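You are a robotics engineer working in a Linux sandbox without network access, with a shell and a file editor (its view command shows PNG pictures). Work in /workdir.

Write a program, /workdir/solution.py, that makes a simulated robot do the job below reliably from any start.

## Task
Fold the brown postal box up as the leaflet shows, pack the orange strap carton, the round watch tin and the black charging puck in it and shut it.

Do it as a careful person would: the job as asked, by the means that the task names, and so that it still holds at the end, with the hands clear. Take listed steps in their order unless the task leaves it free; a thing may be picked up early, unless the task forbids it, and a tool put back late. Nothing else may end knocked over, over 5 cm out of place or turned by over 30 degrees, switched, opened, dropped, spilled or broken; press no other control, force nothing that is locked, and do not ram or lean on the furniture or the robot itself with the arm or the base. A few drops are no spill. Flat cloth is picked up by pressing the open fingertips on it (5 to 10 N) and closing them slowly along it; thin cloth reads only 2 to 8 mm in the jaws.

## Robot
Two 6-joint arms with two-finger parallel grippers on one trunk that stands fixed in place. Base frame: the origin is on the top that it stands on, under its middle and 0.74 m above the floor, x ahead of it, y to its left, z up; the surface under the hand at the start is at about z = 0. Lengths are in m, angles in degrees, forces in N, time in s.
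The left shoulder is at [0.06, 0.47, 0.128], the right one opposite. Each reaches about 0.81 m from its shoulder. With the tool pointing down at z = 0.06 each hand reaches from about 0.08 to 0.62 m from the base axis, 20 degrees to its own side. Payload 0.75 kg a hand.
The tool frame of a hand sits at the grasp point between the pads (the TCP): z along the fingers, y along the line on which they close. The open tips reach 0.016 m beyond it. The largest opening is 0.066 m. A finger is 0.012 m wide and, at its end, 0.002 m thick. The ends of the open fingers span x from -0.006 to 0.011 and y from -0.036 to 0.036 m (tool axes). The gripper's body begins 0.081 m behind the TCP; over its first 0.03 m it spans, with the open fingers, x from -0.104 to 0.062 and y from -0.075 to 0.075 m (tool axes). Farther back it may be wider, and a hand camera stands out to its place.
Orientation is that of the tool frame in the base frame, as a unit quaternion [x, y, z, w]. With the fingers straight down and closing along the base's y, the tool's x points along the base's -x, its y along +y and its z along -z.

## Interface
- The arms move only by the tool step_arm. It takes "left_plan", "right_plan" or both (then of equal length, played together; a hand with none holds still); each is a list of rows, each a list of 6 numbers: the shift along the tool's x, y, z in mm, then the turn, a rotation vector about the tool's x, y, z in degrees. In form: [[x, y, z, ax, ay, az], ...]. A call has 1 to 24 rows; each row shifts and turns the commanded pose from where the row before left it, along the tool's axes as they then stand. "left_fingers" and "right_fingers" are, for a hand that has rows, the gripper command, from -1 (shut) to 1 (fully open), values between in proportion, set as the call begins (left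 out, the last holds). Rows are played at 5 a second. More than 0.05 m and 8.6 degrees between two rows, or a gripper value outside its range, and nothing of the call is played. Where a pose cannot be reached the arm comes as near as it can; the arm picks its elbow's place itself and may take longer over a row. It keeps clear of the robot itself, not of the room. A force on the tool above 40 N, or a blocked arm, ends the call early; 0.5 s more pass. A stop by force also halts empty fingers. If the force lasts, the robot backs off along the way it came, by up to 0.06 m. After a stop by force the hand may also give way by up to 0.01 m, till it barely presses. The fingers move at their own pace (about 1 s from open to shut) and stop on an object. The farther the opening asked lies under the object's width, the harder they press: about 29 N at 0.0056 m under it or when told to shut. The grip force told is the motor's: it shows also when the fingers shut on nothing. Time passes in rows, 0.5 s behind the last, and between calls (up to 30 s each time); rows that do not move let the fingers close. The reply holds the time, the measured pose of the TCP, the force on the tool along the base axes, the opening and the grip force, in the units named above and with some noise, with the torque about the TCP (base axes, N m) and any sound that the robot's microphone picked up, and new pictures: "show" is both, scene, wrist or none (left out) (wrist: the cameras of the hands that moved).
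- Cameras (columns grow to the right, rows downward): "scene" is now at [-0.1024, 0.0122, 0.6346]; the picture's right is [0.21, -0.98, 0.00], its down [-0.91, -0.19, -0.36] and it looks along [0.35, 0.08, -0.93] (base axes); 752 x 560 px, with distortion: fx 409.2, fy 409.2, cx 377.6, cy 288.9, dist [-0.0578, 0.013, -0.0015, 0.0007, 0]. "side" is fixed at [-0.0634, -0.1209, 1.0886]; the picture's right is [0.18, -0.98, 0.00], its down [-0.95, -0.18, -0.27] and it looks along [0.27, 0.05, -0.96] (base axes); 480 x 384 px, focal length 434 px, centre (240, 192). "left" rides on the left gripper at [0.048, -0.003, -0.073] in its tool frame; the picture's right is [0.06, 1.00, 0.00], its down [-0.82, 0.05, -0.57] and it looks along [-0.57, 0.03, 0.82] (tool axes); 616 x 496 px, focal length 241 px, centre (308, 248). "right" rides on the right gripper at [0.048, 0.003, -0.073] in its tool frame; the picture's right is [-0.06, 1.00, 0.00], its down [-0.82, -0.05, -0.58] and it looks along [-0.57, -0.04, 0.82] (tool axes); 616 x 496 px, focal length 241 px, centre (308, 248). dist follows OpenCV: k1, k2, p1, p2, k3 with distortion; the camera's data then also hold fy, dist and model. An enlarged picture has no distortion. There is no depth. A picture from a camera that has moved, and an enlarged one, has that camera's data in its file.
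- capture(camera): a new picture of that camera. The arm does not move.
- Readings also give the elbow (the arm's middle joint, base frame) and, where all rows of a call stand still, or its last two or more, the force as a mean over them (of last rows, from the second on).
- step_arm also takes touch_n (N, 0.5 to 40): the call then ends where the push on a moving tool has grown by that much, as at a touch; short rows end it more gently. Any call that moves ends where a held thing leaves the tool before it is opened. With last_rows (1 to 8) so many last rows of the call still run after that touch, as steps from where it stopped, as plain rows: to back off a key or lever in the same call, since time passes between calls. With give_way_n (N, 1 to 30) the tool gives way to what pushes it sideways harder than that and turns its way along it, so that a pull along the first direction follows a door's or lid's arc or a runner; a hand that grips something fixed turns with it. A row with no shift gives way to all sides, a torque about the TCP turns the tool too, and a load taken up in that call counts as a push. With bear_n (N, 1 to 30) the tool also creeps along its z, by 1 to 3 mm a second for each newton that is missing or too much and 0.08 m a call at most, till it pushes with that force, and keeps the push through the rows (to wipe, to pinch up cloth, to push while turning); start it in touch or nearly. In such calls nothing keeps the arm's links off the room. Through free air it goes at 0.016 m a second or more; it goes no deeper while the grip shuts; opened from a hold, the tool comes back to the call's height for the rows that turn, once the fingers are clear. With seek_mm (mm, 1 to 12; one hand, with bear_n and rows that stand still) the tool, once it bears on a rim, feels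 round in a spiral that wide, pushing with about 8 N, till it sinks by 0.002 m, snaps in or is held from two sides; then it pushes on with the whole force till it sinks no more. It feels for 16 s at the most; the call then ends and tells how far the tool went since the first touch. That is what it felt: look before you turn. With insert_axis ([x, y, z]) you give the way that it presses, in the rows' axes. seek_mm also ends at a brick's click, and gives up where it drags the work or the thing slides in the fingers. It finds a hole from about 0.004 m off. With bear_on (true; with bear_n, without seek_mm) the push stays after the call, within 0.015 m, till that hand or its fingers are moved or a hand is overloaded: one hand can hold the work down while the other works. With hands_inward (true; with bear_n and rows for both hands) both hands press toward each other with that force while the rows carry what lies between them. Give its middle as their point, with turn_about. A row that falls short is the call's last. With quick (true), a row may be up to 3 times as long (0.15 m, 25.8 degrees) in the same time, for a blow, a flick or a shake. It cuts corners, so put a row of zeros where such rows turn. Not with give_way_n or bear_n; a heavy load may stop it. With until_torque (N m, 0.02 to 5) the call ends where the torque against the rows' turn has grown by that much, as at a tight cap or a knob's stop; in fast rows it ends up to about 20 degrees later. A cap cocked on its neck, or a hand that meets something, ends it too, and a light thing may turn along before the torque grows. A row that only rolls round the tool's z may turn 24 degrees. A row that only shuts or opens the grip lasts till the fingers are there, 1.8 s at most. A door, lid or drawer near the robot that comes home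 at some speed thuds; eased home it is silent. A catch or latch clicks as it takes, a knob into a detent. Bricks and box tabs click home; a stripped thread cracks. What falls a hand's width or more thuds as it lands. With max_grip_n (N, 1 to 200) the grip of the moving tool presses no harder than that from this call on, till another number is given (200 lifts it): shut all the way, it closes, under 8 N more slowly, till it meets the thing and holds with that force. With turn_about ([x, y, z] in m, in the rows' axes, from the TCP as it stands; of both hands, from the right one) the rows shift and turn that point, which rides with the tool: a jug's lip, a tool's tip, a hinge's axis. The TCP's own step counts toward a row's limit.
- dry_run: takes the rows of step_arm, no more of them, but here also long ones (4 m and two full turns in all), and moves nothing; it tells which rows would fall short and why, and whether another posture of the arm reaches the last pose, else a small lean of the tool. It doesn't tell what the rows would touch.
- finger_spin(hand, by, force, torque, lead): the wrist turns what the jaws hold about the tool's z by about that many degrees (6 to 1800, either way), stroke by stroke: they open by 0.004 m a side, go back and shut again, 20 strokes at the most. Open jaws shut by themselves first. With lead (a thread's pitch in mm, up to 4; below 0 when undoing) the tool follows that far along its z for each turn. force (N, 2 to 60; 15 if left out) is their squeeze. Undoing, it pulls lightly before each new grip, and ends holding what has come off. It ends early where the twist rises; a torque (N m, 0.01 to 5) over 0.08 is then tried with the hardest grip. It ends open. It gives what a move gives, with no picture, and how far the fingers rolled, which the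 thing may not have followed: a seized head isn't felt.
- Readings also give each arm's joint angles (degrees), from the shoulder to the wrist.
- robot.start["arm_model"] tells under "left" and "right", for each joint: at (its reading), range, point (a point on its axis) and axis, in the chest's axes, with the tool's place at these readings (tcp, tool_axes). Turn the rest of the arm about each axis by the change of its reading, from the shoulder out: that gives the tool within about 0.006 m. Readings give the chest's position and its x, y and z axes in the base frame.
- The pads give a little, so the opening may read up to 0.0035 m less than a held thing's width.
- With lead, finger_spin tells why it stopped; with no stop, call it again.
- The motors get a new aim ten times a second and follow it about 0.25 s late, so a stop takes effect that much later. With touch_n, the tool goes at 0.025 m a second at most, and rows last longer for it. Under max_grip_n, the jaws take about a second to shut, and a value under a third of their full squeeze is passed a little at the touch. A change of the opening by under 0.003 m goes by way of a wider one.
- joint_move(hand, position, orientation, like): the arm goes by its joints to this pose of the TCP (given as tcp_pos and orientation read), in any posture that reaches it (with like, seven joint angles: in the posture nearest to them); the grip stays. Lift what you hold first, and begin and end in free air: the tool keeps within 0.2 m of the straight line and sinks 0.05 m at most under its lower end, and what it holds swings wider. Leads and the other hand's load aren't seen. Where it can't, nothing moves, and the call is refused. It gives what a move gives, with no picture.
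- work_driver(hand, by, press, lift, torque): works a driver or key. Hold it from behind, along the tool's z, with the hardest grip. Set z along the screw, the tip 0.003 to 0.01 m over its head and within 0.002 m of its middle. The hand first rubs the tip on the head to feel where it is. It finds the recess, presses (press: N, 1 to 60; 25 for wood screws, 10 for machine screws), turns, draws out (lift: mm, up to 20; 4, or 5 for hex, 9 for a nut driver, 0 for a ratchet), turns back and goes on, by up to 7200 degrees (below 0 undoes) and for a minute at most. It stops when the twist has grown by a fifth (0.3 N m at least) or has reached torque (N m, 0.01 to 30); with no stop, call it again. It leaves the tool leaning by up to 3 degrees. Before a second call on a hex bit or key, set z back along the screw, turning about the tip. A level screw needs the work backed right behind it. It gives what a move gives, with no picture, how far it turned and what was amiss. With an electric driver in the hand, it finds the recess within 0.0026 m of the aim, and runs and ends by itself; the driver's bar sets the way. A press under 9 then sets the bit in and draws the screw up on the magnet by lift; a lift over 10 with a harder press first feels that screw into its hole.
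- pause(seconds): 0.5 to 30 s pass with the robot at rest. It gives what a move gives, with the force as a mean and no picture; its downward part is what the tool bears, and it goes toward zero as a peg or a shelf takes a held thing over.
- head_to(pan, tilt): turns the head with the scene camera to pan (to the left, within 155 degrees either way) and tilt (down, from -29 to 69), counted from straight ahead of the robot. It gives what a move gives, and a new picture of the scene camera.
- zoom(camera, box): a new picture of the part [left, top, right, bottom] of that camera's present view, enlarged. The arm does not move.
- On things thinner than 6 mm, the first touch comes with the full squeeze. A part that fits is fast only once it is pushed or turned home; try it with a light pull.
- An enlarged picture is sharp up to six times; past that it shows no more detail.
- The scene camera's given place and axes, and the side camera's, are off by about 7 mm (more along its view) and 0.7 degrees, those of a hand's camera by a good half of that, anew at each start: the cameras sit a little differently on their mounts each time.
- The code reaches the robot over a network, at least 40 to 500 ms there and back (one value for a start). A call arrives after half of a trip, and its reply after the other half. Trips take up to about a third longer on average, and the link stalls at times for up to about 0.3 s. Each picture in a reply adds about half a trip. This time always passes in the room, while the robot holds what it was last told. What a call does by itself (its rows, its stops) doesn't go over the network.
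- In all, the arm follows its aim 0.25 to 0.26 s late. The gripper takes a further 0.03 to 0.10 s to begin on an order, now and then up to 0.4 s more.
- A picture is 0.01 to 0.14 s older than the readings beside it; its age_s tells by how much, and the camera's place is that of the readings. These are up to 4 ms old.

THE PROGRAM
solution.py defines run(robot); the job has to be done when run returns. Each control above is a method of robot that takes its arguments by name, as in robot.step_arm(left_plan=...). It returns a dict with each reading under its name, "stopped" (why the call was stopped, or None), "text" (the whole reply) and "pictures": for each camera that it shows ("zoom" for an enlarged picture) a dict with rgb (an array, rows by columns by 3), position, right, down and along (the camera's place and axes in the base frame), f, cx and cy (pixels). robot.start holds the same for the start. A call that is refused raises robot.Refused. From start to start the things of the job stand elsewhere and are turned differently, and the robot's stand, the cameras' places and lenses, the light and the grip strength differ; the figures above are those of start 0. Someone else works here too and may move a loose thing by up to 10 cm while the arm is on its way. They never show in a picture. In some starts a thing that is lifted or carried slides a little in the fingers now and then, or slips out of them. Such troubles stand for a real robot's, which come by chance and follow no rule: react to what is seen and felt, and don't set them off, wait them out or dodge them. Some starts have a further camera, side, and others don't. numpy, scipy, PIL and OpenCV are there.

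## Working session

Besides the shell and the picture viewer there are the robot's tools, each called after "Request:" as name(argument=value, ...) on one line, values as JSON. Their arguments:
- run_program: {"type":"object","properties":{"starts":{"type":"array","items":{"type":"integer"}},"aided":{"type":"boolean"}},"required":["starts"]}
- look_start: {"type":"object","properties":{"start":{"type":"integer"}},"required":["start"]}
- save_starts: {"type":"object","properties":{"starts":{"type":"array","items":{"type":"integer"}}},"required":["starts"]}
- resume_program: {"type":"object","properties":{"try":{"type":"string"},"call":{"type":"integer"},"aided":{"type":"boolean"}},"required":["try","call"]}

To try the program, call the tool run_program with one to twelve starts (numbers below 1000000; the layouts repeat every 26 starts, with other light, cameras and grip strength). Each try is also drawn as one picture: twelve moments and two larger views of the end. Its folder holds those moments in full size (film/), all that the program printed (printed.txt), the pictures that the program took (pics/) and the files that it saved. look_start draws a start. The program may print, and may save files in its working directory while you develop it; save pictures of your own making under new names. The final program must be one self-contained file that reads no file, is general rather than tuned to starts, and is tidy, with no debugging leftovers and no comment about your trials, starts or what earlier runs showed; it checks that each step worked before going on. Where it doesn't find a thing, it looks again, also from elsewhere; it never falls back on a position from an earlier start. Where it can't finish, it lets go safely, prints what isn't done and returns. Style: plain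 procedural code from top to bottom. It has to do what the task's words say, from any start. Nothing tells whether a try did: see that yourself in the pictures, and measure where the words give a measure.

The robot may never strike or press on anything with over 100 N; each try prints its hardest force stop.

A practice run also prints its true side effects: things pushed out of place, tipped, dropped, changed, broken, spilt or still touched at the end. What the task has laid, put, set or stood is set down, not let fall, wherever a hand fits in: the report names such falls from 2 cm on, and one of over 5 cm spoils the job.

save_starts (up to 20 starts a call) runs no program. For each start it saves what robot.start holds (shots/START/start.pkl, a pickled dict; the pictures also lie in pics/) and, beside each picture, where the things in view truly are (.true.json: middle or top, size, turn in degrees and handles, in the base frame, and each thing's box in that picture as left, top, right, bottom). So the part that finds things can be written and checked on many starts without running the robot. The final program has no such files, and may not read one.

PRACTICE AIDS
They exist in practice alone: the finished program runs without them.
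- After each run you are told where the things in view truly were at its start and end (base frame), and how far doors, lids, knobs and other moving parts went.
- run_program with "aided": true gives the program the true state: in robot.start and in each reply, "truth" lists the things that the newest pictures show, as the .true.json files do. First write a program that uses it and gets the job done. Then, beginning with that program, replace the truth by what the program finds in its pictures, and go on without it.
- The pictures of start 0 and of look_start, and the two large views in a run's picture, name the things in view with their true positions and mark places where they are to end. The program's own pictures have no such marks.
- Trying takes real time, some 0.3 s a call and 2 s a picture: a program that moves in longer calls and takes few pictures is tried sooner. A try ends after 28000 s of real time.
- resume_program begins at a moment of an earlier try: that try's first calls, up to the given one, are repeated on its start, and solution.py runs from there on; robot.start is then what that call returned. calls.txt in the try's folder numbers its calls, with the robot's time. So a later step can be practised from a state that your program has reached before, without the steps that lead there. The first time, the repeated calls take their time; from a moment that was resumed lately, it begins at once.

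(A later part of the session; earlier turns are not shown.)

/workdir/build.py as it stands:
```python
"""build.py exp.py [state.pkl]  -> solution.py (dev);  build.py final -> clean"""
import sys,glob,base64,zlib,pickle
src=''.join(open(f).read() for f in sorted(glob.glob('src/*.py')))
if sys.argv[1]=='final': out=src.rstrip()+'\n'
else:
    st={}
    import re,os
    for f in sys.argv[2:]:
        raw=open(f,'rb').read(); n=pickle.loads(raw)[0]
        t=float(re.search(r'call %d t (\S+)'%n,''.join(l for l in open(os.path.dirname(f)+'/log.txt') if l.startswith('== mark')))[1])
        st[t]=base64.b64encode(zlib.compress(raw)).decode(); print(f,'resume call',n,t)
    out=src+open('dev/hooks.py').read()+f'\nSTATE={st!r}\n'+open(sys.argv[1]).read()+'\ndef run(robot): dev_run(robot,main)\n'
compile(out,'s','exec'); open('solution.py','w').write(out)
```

```bash
cd /workdir; wc -l src/*.py dev/*.py build.py; cat src/10_core.py
```

```text
   302 src/10_core.py
   225 src/20_calib.py
   185 src/30_box.py
   382 src/40_fold.py
   211 src/50_pack.py
    48 src/60_shut.py
   127 src/70_run.py
    42 dev/base.py
    66 dev/dry.py
     6 dev/forces.py
    23 dev/geom.py
   149 dev/hooks.py
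    27 dev/kin0.py
    43 dev/lib0.py
     4 dev/load.py
    11 dev/mkstate.py
    22 dev/montage.py
    70 dev/move0.py
    13 dev/ov.py
    17 dev/pry.py
    14 dev/reach.py
    20 dev/roll.py
     9 dev/t.py
    26 dev/t1.py
    12 dev/t2.py
    13 dev/t3.py
    11 dev/t4.py
    10 dev/t5.py
    15 dev/t_cal.py
     9 dev/t_edge.py
    12 dev/t_goods.py
    19 dev/t_track.py
     7 dev/txt.py
    53 dev/vis0.py
    13 build.py
  2216 total
"""Fold a postal box with two arms, pack three goods in it and shut it.

Lengths are in mm and angles in degrees. The box frame has its origin under the middle of the
floor panel, X across the box, Y from the double front wall to the lid's hinge, and Z up.
"""
from functools import lru_cache
from itertools import product
from types import SimpleNamespace

import cv2
import numpy as np
from scipy.ndimage import gaussian_filter, map_coordinates
from scipy.optimize import least_squares
from scipy.spatial.transform import Rotation

HANDS = ('left', 'right')
X, Y, Z = np.eye(3)
W = SimpleNamespace()  # the robot, its last reply, and what is known of the arms and the box


class Failed(Exception):
    """A step of the job could not be done."""


class Stopped(Failed):
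    """The robot ended a move early."""


# ---------------------------------------------------------------- geometry

def unit(v):
    return np.asarray(v, float) / np.linalg.norm(v)


def cos_sin(angle):
    return np.cos(np.radians(angle)), np.sin(np.radians(angle))


def Rx(angle):
    c, s = cos_sin(angle)
    return np.array([[1, 0, 0], [0, c, -s], [0, s, c]])


def Ry(angle):
    c, s = cos_sin(angle)
    return np.array([[c, 0, s], [0, 1, 0], [-s, 0, c]])


def Rz(angle):
    c, s = cos_sin(angle)
    return np.array([[c, -s, 0], [s, c, 0], [0, 0, 1]])


def rotvec(R):
    return np.degrees(Rotation.from_matrix(R).as_rotvec())


def turn(vector):
    return cv2.Rodrigues(np.radians(np.asarray(vector, float)))[0]


def pose(p, R=np.eye(3)):
    T = np.eye(4)
    T[:3, :3], T[:3, 3] = R, p
    return T


def inv(T):
    return pose(-T[:3, :3].T @ T[:3, 3], T[:3, :3].T)


def apply(T, p):
    return np.asarray(p, float) @ T[:3, :3].T + T[:3, 3]


def twist(x):
    return pose(x[:3], turn(x[3:6]))


def flat_pose(x, y, yaw):
    return pose([x, y, 0], Rz(yaw))


def yaw_of(T):
    return np.degrees(np.arctan2(T[1, 0], T[0, 0]))


def wrap(angle):
    return (angle + 180) % 360 - 180


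# ---------------------------------------------------------------- the arms' model

UPPER_ARM, ELBOW_OFFSET, FOREARM, HAND = 300, 59.55, 300, 199.7
STIFFNESS = np.array([100, 260, 222, 40, 90, 20.])   # N m per radian
SAG = np.array([0, .16, .17, .5, .4, 0])             # degrees per N m of weight
FRICTION = np.array([.28, .1, .44, .18, .14, .3])    # degrees that a moving joint trails by
LOAD_FRICTION = np.array([0, .095, 0, 0, 0, 0])      # more of that per N m of weight
TIP = np.array([3.5, 0, 16])                         # middle of the fingers' ends, tool frame
CORNER = np.array([8.7, 0, 16])                      # their corner on the camera's side
OPEN = 66


def chain(hand, q):
    """The tool's pose, and a point on each joint's axis and its direction."""
    shoulder = W.shoulder[hand]
    R1 = Rz(q[0])
    R2 = R1 @ Ry(q[1])
    R3 = R2 @ Ry(q[2])
    R4 = R3 @ Rz(q[3])
    R5 = R4 @ Ry(q[4])
    R6 = R5 @ Rz(q[5])
    elbow = shoulder + R2 @ [ELBOW_OFFSET, 0, UPPER_ARM]
    wrist = elbow + R3[:, 2] * FOREARM
    points = np.array([shoulder, shoulder, elbow, wrist, wrist, wrist])
    axes = np.array([R1[:, 2], R1[:, 1], R1[:, 1], R3[:, 2], R4[:, 1], R5[:, 2]])
    return pose(wrist + R6[:, 2] * HAND, R6), points, axes


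def forward(hand, q):
    return chain(hand, q)[0]


def inverse(hand, T, near):
    """The joint angles for a pose of the tool, in the posture nearest to the given angles."""
    w = T[:3, 3] - T[:3, 2] * HAND - W.shoulder[hand]
    upper, bend = np.hypot(UPPER_ARM, ELBOW_OFFSET), np.arctan2(ELBOW_OFFSET, UPPER_ARM)
    elbow = np.arccos(np.clip((w @ w - upper ** 2 - FOREARM ** 2) / (2 * upper * FOREARM), -1, 1))
    lift = np.arctan2(np.hypot(*w[:2]), w[2]) - np.arctan2(FOREARM * np.sin(elbow), upper + FOREARM * np.cos(elbow))
    arm = np.degrees([np.arctan2(w[1], w[0]), lift - bend, elbow + bend])
    M = (Rz(arm[0]) @ Ry(arm[1] + arm[2])).T @ T[:3, :3]
    options = [np.r_[arm, np.degrees([np.arctan2(s * M[1, 2], s * M[0, 2]), s * np.arccos(np.clip(M[2, 2], -1, 1)),
                                      np.arctan2(s * M[2, 1], -s * M[2, 0])])] for s in (1, -1)]
    return min(options, key=lambda q: abs(q - near).sum())


def weight_torques(T, points, axes):
    masses = [(1, points[1] + .7 * (points[2] - points[1]), .79), (2, points[2] + .35 * (points[3] - points[2]), .32),
              (3, points[2] + .84 * (points[3] - points[2]), .41), (4, apply(T, [0, 0, -153]), .12),
              (5, apply(T, [-12, 0, -95]), .6)]
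    torques = np.zeros(6)
    for joint, centre, mass in masses:
        torques[:joint + 1] -= np.cross(axes[:joint + 1], centre - points[:joint + 1])[:, 2] * 9.81 * mass / 1000
    return torques


def read_pose(reply, hand):
    return pose(np.array(reply[hand + '_tcp_pos']) * 1000, Rotation.from_quat(reply[hand + '_orientation']).as_matrix())


def read_joints(reply, hand):
    a, s = reply[hand + '_joint angles'], -1 if hand == 'left' else 1
    return inverse(hand, read_pose(reply, hand), np.array([s * a[0], a[1], a[3], s * a[4], a[5], s * a[6]]))


def true_pose(hand):
    """Where the tool is in the base frame, with the calibrated joint offsets."""
    return forward(hand, read_joints(W.reply, hand) + W.arm[hand].offset)


def opening(hand):
    return W.reply[hand + '_width'] * 1000


# ---------------------------------------------------------------- moving

def aim(azimuth, tilt, roll=0):
    """Fingers down, then tilted toward the azimuth; with no roll the hand's camera hangs underneath."""
    return Rz(azimuth) @ Ry(180 - tilt) @ Rz(roll)


def at(p, R, point=TIP, force=(0, 0, 0), frame=None):
    """A waypoint: the tool's point at p, pushing with the force; all in the box frame or the given one."""
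    frame = W.box if frame is None else frame
    point = np.array(point, float)
    return SimpleNamespace(T=frame @ pose(np.array(p, float) - R @ point, R), point=point,
                           force=frame[:3, :3] @ np.array(force, float))


def shifted(hand, shift):
    """The hand's present waypoint, shifted along the base's axes and without its push."""
    goal = W.arm[hand].goal
    return SimpleNamespace(T=pose(goal.T[:3, 3] + shift, goal.T[:3, :3]), point=goal.point, force=np.zeros(3))


def between(a, b, t):
    R = a.T[:3, :3] @ turn(t * rotvec(a.T[:3, :3].T @ b.T[:3, :3]))
    p = apply(a.T, b.point) * (1 - t) + apply(b.T, b.point) * t
    return SimpleNamespace(T=pose(p - R @ b.point, R), point=b.point, force=a.force * (1 - t) + b.force * t)


def next_row(hand, goal):
    """The row that takes the tool to the goal: the command leads by the joints' sag, friction and spring."""
    arm = W.arm[hand]
    q = inverse(hand, goal.T, arm.q + arm.offset) - arm.offset
    arm.way = np.clip(arm.way + (q - arm.q) / .1, -1, 1)
    arm.q, arm.goal = q, goal
    T, points, axes = chain(hand, q)
    weight = weight_torques(T, points, axes)
    push = np.cross(axes, apply(T, goal.point) - points) @ goal.force / 1000
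    free = np.clip(1 + goal.force[2] / 15, 0, 1)
    lead = free * (arm.bias + (FRICTION + LOAD_FRICTION * abs(weight)) * arm.way) - SAG * weight + np.degrees(push / STIFFNESS)
    command = forward(hand, q + lead)
    change = inv(arm.command) @ command
    arm.command = command
    row = np.r_[change[:3, 3], rotvec(change[:3, :3])]
    parts = int(max(np.linalg.norm(row[:3]) / 48, np.linalg.norm(row[3:]) / 8.4)) + 1
    return row, parts


def split_row(row, parts):
    step = turn(row[3:] / parts)
    return [[float(v) for v in np.r_[np.linalg.matrix_power(step.T, k) @ row[:3], row[3:]] / parts] for k in range(parts)]


def go(paths, speed=20, spin=6, grip=None, wait=0, **options):
    """Take each hand through its waypoints, all together, at most speed mm and spin degrees a row."""
    rows = {hand: [] for hand in paths}
    for i in range(max(map(len, paths.values()))):
        legs = {hand: (W.arm[hand].goal, path[min(i, len(path) - 1)]) for hand, path in paths.items()}
        count = int(np.ceil(max(max(np.linalg.norm(apply(a.T, b.point) - apply(b.T, b.point)) / speed,
                                    np.linalg.norm(rotvec(a.T[:3, :3].T @ b.T[:3, :3])) / spin,
                                    np.linalg.norm(a.force - b.force) / 3, 1) for a, b in legs.values())))
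        ease = [count - .3] if i == max(map(len, paths.values())) - 1 and speed > 8 else []
        for k in [*range(1, count), *ease, count]:
            steps = {hand: next_row(hand, between(a, b, k / count)) for hand, (a, b) in legs.items()}
            parts = max(parts for _, parts in steps.values())
            for hand, (row, _) in steps.items():
                rows[hand] += split_row(row, parts)
    play({hand: plan + [[0.] * 6] * wait for hand, plan in rows.items()}, grip, **options)


def play(rows, grip=None, **options):
    fingers = {hand + '_fingers': float(2 * width / OPEN - 1) for hand, width in (grip or {}).items()}
    for i in range(0, max(map(len, rows.values())), 24):
        W.reply = W.robot.step_arm(**{hand + '_plan': plan[i:i + 24] for hand, plan in rows.items()}, **fingers, **options)
        W.clicks += (W.reply.get('heard') or '').count('click')
        if W.reply['stopped'] or 'out of reach' in W.reply['text']:
            for hand in rows:
                take_up(hand, read_pose(W.reply, hand))
            raise Stopped('the arm was ' + (W.reply['stopped'] or 'out of reach'))


def set_grip(hand, width):
    rows = 1 + int(abs(width - opening(hand)) / 15)
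    play({hand: [[0.] * 6] * rows}, {hand: width})


def miss(hand):
    """How far the tool's point is from its waypoint, along the box's axes."""
    goal = W.arm[hand].goal
    return W.box[:3, :3].T @ (apply(true_pose(hand), goal.point) - apply(goal.T, goal.point))


def settle(*hands, within=1.):
    """In free air: nudge the joints until the tools are at their waypoints."""
    for _ in range(4):
        off = [hand for hand in hands if np.linalg.norm(miss(hand)) > within]
        if not off:
            return
        for hand in off:
            arm = W.arm[hand]
            short = arm.q - read_joints(W.reply, hand)
            way = np.where(abs(short) > .04, np.sign(short), arm.way)
            arm.bias = np.clip(arm.bias + short * np.where(way * arm.way > .99, .8, .3), -.6, .6)
            arm.way = way
        go({hand: [W.arm[hand].goal] for hand in off}, wait=1)


def take_up(hand, command):
    """Begin anew from a known command."""
    arm = W.arm[hand]
    arm.command, arm.q, arm.way = command, read_joints(W.reply, hand), np.zeros(6)
    arm.goal = SimpleNamespace(T=true_pose(hand), point=TIP, force=np.zeros(3))


def resync(hand):
    """In free air: go to the waypoint by the joints, after which the commanded pose is known exactly."""
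    arm = W.arm[hand]
    arm.command = forward(hand, arm.q)
    W.reply = W.robot.joint_move(hand=hand, position=(arm.command[:3, 3] / 1000).tolist(),
                                 orientation=Rotation.from_matrix(arm.command[:3, :3]).as_quat().tolist())
    arm.bias, arm.way = np.zeros(6), np.zeros(6)


def home(hand):
    side = 1 if hand == 'left' else -1
    return at([230, 400 * side, 230], aim(-45 * side, 0), frame=np.eye(4))


def wake(robot):
    """Read the arms' data, and take both hands up and out of the head camera's way."""
    W.robot, W.reply, W.arm, W.shoulder, W.clicks = robot, robot.start, {}, {}, 0
    for hand in HANDS:
        W.shoulder[hand] = (np.array(robot.start['arm_model'][hand]['point'][1]) + robot.start['chest position']) * 1000
        W.arm[hand] = SimpleNamespace(offset=np.zeros(6), bias=np.zeros(6), mount=None)
        take_up(hand, read_pose(robot.start, hand))
    back = {hand: min(0, 230 - W.arm[hand].goal.T[0, 3]) for hand in HANDS}
    go({hand: [shifted(hand, [back[hand], 0, 20]), home(hand)] for hand in HANDS}, speed=30)
    for hand in HANDS:
        resync(hand)
```

```bash
cd /workdir; cat src/40_fold.py
```

```text
# ---------------------------------------------------------------- folding

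HOLD = 23  # N with which one hand keeps the box in place


def away(hand):
    """The azimuth in the box frame along which this hand reaches in: the front hand toward the lid."""
    return 90 if hand == W.front else -90


def rest(*hands, rise=60):
    """Take the hands straight up, and then out of the head camera's way."""
    go({hand: [shifted(hand, [0, 0, rise]), home(hand)] for hand in hands}, speed=30, spin=8)
    for hand in hands:
        resync(hand)


def let_go():
    """After trouble: loosen both hands' grip, draw the fingers back along themselves, and go to rest."""
    for _ in range(3):
        try:
            for hand in HANDS:
                take_up(hand, W.arm[hand].command)
            low = [hand for hand in HANDS if W.arm[hand].goal.T[2, 3] < 200]
            if low:
                go({hand: [shifted(hand, [0, 0, 1])] for hand in low}, wait=3, max_grip_n=200,
                   grip={hand: min(opening(hand) + 12 * (W.reply[hand + '_finger_force'] > 3), OPEN) for hand in low})
                go({hand: [shifted(hand, 35 * unit(Z - W.arm[hand].goal.T[:3, 2]))] for hand in low}, speed=6)
            return rest(*HANDS)
        except Stopped:
            continue


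def box_place(x, y, swing=0):
    """The box's pose at that distance ahead of the robot and to the front hand's side, its front toward that hand."""
    return flat_pose(x, y * W.side, 90 + W.side * (90 + swing))


def off_place(place):
    return max(np.linalg.norm(apply(place, p) - apply(W.box, p)) for p in (-90 * Y, 150 * Y))


def slide_box(place, front_spot, within):
    """Press the fingertips of both hands on the card, and slide it to that place."""
    for _ in range(4):
        if off_place(place) < within:
            return
        spots = {W.front: np.array([0, front_spot, THICK]), W.back: np.array([0, 150, THICK])}
        # straight away from the tray first, so that the blank's corners do not sweep it along
        aside = (place - W.box)[1, 3]
        target = pose(aside * Y) @ W.box if aside * W.side < -25 else place

        def finger(hand, frame, height=0, force=(0, 0, 0)):
            return at(spots[hand] + Z * height, aim(away(hand), 18 if hand == W.front else 6), CORNER, force, frame)
        go({hand: [finger(hand, W.box, 110), finger(hand, W.box, 12)] for hand in HANDS}, speed=30,
           grip={hand: 50 for hand in HANDS})
        go({hand: [finger(hand, W.box), finger(hand, W.box, 0, -18 * Z)] for hand in HANDS}, speed=5)
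        spots = {hand: spots[hand] + miss(hand) * [1, 1, 0] for hand in HANDS}
        pull = {hand: 6 * unit(spots[hand] - apply(inv(target) @ W.box, spots[hand])) for hand in HANDS}
        W.box = target
        for _ in range(3):
            go({hand: [finger(hand, target, 0, pull[hand] - 18 * Z)] for hand in HANDS}, speed=7, spin=2)
            lag = {hand: miss(hand) * [-1, -1, 0] for hand in HANDS}
            if max(map(np.linalg.norm, lag.values())) < 3:
                break
            pull = {hand: np.clip(pull[hand] + .35 * lag[hand], -11, 11) for hand in HANDS}
        go({hand: [finger(hand, target, 0, -18 * Z), finger(hand, target, 6)] for hand in HANDS}, speed=7)
        rest(*HANDS)
        look()


def bend(name):
    """How far a panel stands up from the table, while its parent lies there."""
    return W.angle[name] + (W.angle['inner'] if name == 'top' else 0)


def jaws(hand, name, along=0, tilt=25):
    """Waypoint makers for jaws that close across a low hinge, leaning over its parent panel by the given angle."""
    frame = W.box @ HINGES[name]
    sign = np.sign(frame[:3, 1] @ (frame[:3, 3] - W.shoulder[hand] + [60, 0, 0]))

    def by_tip(x, z, lean, width, force=(0, 0, 0)):
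        """By the tip on the parent's side; with a negative width, by the other."""
        return at([x, along, z], Ry(lean) @ aim(90 * sign, 0), TIP - Y * sign * width / 2, force, frame)

    def by_middle(radius, lean, aside=0, force=(0, 0, 0)):
        return at(Ry(lean) @ [aside, along, radius], Ry(lean) @ aim(90 * sign, tilt), TIP, force, frame)
    return by_tip, by_middle


def carry_box(place, within):
    """Take the box by its finished front wall, and draw it to that place."""
    def astride(height, frame):
        return at((0, -68, height), aim(90 + 90 * W.side, 0), frame=frame)
    hand = W.front
    for _ in range(3):
        if off_place(place) < within:
            return
        go({hand: [astride(130, W.box), astride(62, W.box)]}, speed=30, spin=8, grip={hand: 36})
        settle(hand, within=2)
        go({hand: [astride(30, W.box)]}, speed=10)
        set_grip(hand, 0)
        go({hand: [astride(32, W.box), astride(32, place)]}, speed=10, spin=2)
        W.box = place
        settle(hand)
        go({hand: [astride(30, place)]})
        set_grip(hand, 36)
        rest(hand)
        look()


def pry_up(hand, name, along, attempt, most=50, inside=6.5):
    """One fingertip presses on the card beside the hinge; the other grips the low panel's edge and lifts it."""
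    tip, _ = jaws(hand, name, along)
    span, top = width_of(name) * cos_sin(bend(name))[0] + inside, THICK / 2
    wide, press = min(span + 10, OPEN), -28 * Z
    go({hand: [tip(inside, 100, -2, wide), tip(inside, 10, -2, wide)]}, speed=30, grip={hand: wide})
    settle(hand, within=1.5)
    go({hand: [tip(inside, top, -2, wide), tip(inside, top, -2, wide, press)]}, speed=3)
    go({hand: [tip(inside, top, -2, span, press)]}, speed=1.5, grip={hand: span - 24}, wait=2, max_grip_n=7)
    # on a flat panel the outer tip dips till it bears on the table, which shows as the inner one slides up to the hinge
    for dip in np.arange(3.4, 6.5, .3) if bend(name) < 5 else []:
        go({hand: [tip(inside, top, -dip, span, press + 5 * X)]}, spin=1)
        if opening(hand) < width_of(name) + (1.5, 0, 3)[attempt % 3]:
            break
    for lean, squeeze, push, wait in (15, 13, 5, 0), (26, 9, 6, 5), (36, 6, 7, 0), (most, 4, 7, 18):
        go({hand: [tip(inside, top, lean, opening(hand), press + push * X)]}, spin=2, max_grip_n=squeeze, wait=wait)
        st(hand, name, 'lean')
        if opening(hand) < span - 16:
            break
    wide = min(opening(hand) + 7, OPEN)
    go({hand: [tip(inside, top, lean, opening(hand), press / 2 + 4 * X)]})
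    go({hand: [tip(inside + 1, top + 5, lean, wide)]}, speed=3, grip={hand: wide})
    go({hand: [tip(inside + 3, 35, lean, OPEN)]}, speed=10, grip={hand: OPEN}, max_grip_n=200)
    rest(hand)


def scoop(hand, name, middle):
    """Take a raised panel flat between the jaws; returns the lean at which they hold it."""
    now = bend(name)
    lean = max(now - 90, -20)
    c, s = cos_sin(90 + lean - now)
    outer, inner = -width_of(name) * s - 8, -15 * s / c + 10
    aside = (outer + inner) / 2
    go({hand: [middle(90, lean, aside), middle(45, lean, aside)]}, speed=30, grip={hand: inner - outer})
    settle(hand, within=2)
    go({hand: [middle(15, lean, aside)]}, speed=8)
    go({hand: [middle(17, lean, 0, -6 * Z)]}, speed=4, grip={hand: 0}, wait=3)
    return lean


def crease(hand, name, angle, along=0):
    """Bend a raised panel far over, and hold it there while the crease sets."""
    _, middle = jaws(hand, name, along)
    lean, press = scoop(hand, name, middle), -6 * Z
    go({hand: [middle(19, a, 0, press) for a in np.linspace(lean, angle - 90, 8)]}, speed=7, spin=5, wait=25)
    back = min(-5, .645 * (angle - 10) - 90)
    go({hand: [middle(19, a, 0, -3 * Z) for a in np.linspace(angle - 90, back, 6)]}, speed=7, spin=5)
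    go({hand: [middle(21, back)]}, grip={hand: 24}, wait=2)
    rest(hand)


def hold(hand, spot, tilt, width=44, press=HOLD):
    """Press the open fingertips on the card, so that the box stays where it is."""
    def finger(height, force=(0, 0, 0)):
        return at(spot + height * Z, aim(away(hand), tilt), CORNER, force)
    go({hand: [finger(110), finger(12)]}, speed=30, grip={hand: width})
    if spot[2] > THICK:
        settle(hand)
    go({hand: [finger(0), finger(0, -press * Z)]}, speed=5)


def work_against(hand, holder, goal, extra, **options):
    """Go to the waypoint with an extra push, which the holding hand bears; returns the push that would have got there."""
    goal.force = goal.force + extra
    held = shifted(holder, [0, 0, 0])
    held.force = -.6 * goal.force * [1, 1, 0] - HOLD * Z
    go({hand: [goal], holder: [held]}, **options)
    T, points, axes = chain(hand, W.arm[hand].q)
    levers = np.cross(axes, apply(T, goal.point) - points)
    extra = extra - .6 * np.linalg.solve(levers.T / STIFFNESS @ levers / 1000, W.box[:3, :3] @ miss(hand))
    return np.clip(extra, -8, 8)


def twist_ear(hand, name, angle):
    """Take an ear by its top edge, turn it about its hinge with the wrist, and hold it there while the crease sets."""
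    frame = hinge_frame(name)
    up = np.sign(frame[2, 1])
    R = Rx(90 * up) @ Rz(180) @ Ry(-15)

    def astride(a, height=24):
        return at(Ry(a) @ [-31 - .27 * (height - 24), up * height, 0], Ry(a) @ R, frame=frame)
    now = W.angle[name]
    go({hand: [astride(now, 130), astride(now, 62)]}, speed=30, spin=8, grip={hand: 34})
    settle(hand, within=2)
    go({hand: [astride(now)]}, speed=12)
    set_grip(hand, 0)
    go({hand: [astride(a) for a in np.linspace(now, angle, 10)]}, spin=8, wait=22)
    trace(hand, 'ear')
    go({hand: [astride(a) for a in np.linspace(angle, 88, 5)]}, spin=8)
    set_grip(hand, 24)
    go({hand: [astride(88, 100)]})


def squeeze(hand, goal, width, **options):
    """Move while the jaws close on card that gives way, which the robot may take for a lost grip."""
    for _ in range(3):
        try:
            return go({hand: [goal]}, grip={hand: width}, **options)
        except Stopped as stop:
            print(stop)
            if 'held thing' not in str(stop):
                raise


def on_front(wall, top=0, inner=0, radius=0):
    """A point on the inner wall's outer face, by the three creases' angles, in the frame of the front wall's hinge."""
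    return (Ry(wall) @ (Ry(top) @ (Ry(inner) @ [-radius, 0, -2] - 6.8 * X) - 48.2 * X))[::2]


def lift_off(hand):
    """Ease a hand's push first, so that it leaves the card where it is."""
    go({hand: [shifted(hand, [0, 0, 0]), shifted(hand, [0, 0, 6])]}, speed=3)
    rest(hand)


def raise_front():
    """The shut fingertips wedge under the raised inner wall and stand the front wall up against the ears."""
    hand, holder = W.front, W.back
    tip, _ = jaws(hand, 'front')
    bent = bend('top')
    x, z = on_front(0, 0, bent, width_of('inner'))
    go({hand: [tip(x - 14, 100, -45, 0), tip(x - 14, z, -45, 0)]}, speed=30, grip={hand: 0})
    settle(hand, within=1.5)
    hold(holder, (0, 45, THICK), 35)
    go({hand: [tip(x - 2, 12, -45, 0)]}, speed=4)
    extra = np.zeros(3)
    for x in -74, -66, -59:
        extra = work_against(hand, holder, tip(x, 12, -45, 0, 5 * X), extra, speed=4)
    for wall, wait in (20, 0), (35, 0), (50, 0), (65, 0), (77, 0), (86, 12):
        goal = tip(*on_front(wall, 0, bent, 3), -45, 0, Ry(wall + 15) @ Z * 6)
        extra = work_against(hand, holder, goal, extra * .7, speed=6, wait=wait)
    go({hand: [tip(*on_front(wall, 0, bent, 3), -45, 0) for wall in (75, 60, 45)] + [tip(-75, 60, -45, 0)]}, speed=8)
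    lift_off(holder)
    rest(hand)


def curl_top():
    """The jaws clamp the inner wall and its crease straight, and turn it far over about the front wall's top."""
    hand = W.front
    tip, _ = jaws(hand, 'front')

    def clamp(wall, lean, aside=0, back=-4, press=0):
        x, _, z = Ry(lean) @ [aside, 0, back] - Ry(wall) @ X * 48.2
        return tip(x, z, lean, 0, -press * Z)
    wall = W.angle['front']
    lean = max(wall - 90, -44)
    go({hand: [tip(-100, 140, lean + 10, 0), clamp(wall, lean + 10, 14, 70)]}, speed=25, grip={hand: 46})
    settle(hand, within=1.5)
    go({hand: [clamp(wall, lean + 10, 14)]}, speed=12)
    trace(hand, 'astride', True)
    go({hand: [clamp(wall, lean)]}, speed=4, grip={hand: 0}, wait=3)
    trace(hand, 'clamped', True)
    for wall, lean, back, press in (42, -26, -3, 7), (33, -8, -1, 9), (22, 10, 1, 9), (10, 25, 3, 10), (1, 37, 4, 14):
        go({hand: [clamp(wall, lean, 0, back, press)]}, spin=4, wait=20 * (wall == 1))
        trace(hand, 'lean%d' % lean, True)
    go({hand: [clamp(4, 0, 0, 3, 3)]}, spin=5)
    set_grip(hand, 30)
    go({hand: [clamp(4, -5, 0, 70)]}, speed=12)
    rest(hand)
    W.angle['inner'] = 22


def roll_in():
    """One finger stands the front wall up, the other turns the inner wall over the ears; both squeeze it till its tabs click."""
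    hand, holder = W.front, W.back
    tip, _ = jaws(hand, 'front')
    go({hand: [tip(-80, 100, -45, -OPEN), tip(-72, 14, -45, -OPEN)]}, speed=30, grip={hand: OPEN})
    settle(hand, within=1.5)
    hold(holder, (0, 50, THICK), 38)
    go({hand: [tip(-58, 3, -45, -OPEN), tip(-46, 3, -45, -OPEN)]}, speed=4)
    extra = np.zeros(3)
    for wall in 8, 22, 38, 54, 68, 80, 88:
        x, _, z = Ry(wall) @ [-37, 0, -1.5]
        extra = work_against(hand, holder, tip(x, z, -45, -OPEN, Ry(max(wall, 45)) @ Z * 6), extra * .7, speed=4)
        trace(hand, 'F%d %s' % (wall, extra), wall == 88)
    for lean, width in (-32, 54), (-20, 46), (-9, 42):
        extra = work_against(hand, holder, tip(-2.5, 36, lean, -width, 4 * X - 4 * Z), extra * .7, spin=4, grip={hand: width})
        trace(hand, 'lean%d %s' % (lean, extra), lean == -9)
    lift_off(holder)
    for x, z, width in (36, 27, 39), (30, 20, 30), (22, 14, 21), (15, 11, 13):
        squeeze(hand, tip(x, z, 0, width + 1, -10 * Z), width, speed=4, wait=3)
        trace(hand, 'w%d' % (width), width < 22)
    squeeze(hand, tip(8.3, 8, 0, 10, -6 * Z), 0, wait=20)
    trace(hand, 'squeeze', True)
    go({hand: [tip(8.3, 10, 0, 10)]}, grip={hand: 56}, wait=4)
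    trace(hand, 'open', True)
    rest(hand)
    W.angle.update({(name, side): 89 for name in ('side', 'front ear') for side in (-1, 1)}, top=80, inner=100)


def seat_tabs():
    """Press down on the double wall until both its tabs are heard to click into the floor."""
    for y, press in (-70, 30), (-68, 33), (-71.5, 33):
        if W.clicks < 2:
            hold(W.front, (0, y, 52), 3, OPEN, press)
            go({W.front: [W.arm[W.front].goal]}, wait=8)
            lift_off(W.front)
            look()
    if W.clicks < 2:
        raise Failed("the inner wall's tabs did not click")
    W.angle.update(front=89.5, top=90, inner=90)


def pinch(name, angles, radius, along, slant, roll=0, pull=0):
    """A waypoint with a panel flat between the jaws, which come in along its hinge, slanted toward its free edge."""
    frame = W.box @ folded(name, W.angle | angles) @ HINGES[name]
    lid = W.box @ folded('lid', W.angle | angles)
    up = np.sign(along)
    return at([-radius, along, 0], Rx(90 * up) @ Rz(180) @ Ry(-slant) @ Rz(roll), TIP, frame[:3, :3].T @ lid[:3, 1] * pull, frame)


def by_flap(back, flap, radius=17, pull=2, tilt=25):
    return pinch('flap', {'back': back, 'lid': 0, 'flap': flap}, radius, W.side * .01, 90 - tilt, 180, pull)


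def raise_back():
    """Take the lid by its raised end and carry it up, till the back wall stands against the ears."""
    hand, tilt = W.back, -15
    scoop(hand, 'flap', jaws(hand, 'flap', 0, tilt)[1])
    hold(W.front, (-30 * W.side, 4, THICK), 23)
    go({hand: [by_flap(back, max(0, 70 - .85 * back), tilt=tilt) for back in range(0, 93, 7)]}, speed=12, wait=20)
    go({hand: [by_flap(back, -3, tilt=tilt) for back in (84, 76, 68, 60)]}, speed=12)
    set_grip(hand, 40)
    go({hand: [by_flap(60, -3, 80, 0, tilt)]})
    rest(hand)
    lift_off(W.front)


def twist_wing(side, angle):
    """Take a wing of the raised lid by its corner, and turn it far over about its hinge."""
    hand, name = W.back, ('wing', side)

    def astride(a, slant, off=0):
        c, s = cos_sin(slant)
        return pinch(name, {name: a}, 32 + (off - 10) * s, -side * (22 + (off - 10) * c), slant, 180)
    now = W.angle[name]
    go({hand: [astride(now, 8, 90), astride(now, 8, 45)]}, speed=25, spin=8, grip={hand: 44})
    settle(hand, within=2)
    go({hand: [astride(now, 8)]}, speed=12)
    set_grip(hand, 0)
    go({hand: [astride(a, 8) for a in np.linspace(now, 80, 6)]}, wait=5)
    go({hand: [astride(65, 8), astride(50, 8)]})
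    set_grip(hand, 9)
    go({hand: [astride(50, 26)]})
    set_grip(hand, 0)
    go({hand: [astride(a, 26) for a in np.linspace(50, angle, 8)]}, wait=32)
    trace(hand, 'wing over', True)
    go({hand: [astride(a, 26) for a in np.linspace(angle, 92, 5)]}, spin=8)
    set_grip(hand, 24)
    go({hand: [astride(92, 26, 90)]})


def twist_flap(angle):
    """Take the flap and turn it in; the lid dips meanwhile, as the wrist cannot lean far enough."""
    hand, back, rests = W.back, W.angle['back'] + W.angle['lid'] * .73, .645 * (angle - 10)
    hold(W.front, (-30 * W.side, 4, THICK), 23)
    go({hand: [by_flap(back, 15, 110, 0), by_flap(back, 15, 60, 0)]}, speed=25, spin=8, grip={hand: 50})
    settle(hand, within=2)
    go({hand: [by_flap(back, 15, 17, 0)]}, speed=12)
    set_grip(hand, 0)
    low = 135 - angle
    go({hand: [by_flap(*v) for v in np.linspace((back, 15), (low, angle), 12)]}, speed=10, wait=22)
    trace(hand, 'flap over', True)
    go({hand: [by_flap(*v) for v in np.linspace((low, angle), (135 - rests, rests), 6)]}, speed=10, wait=12)
    trace(hand, 'flap up', True)
    go({hand: [by_flap(*v) for v in np.linspace((135 - rests, rests), (42, rests), 4)]}, speed=10)
    set_grip(hand, 30)
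    go({hand: [by_flap(42, rests, 80, 0)]})
    rest(hand)
    lift_off(W.front)
```

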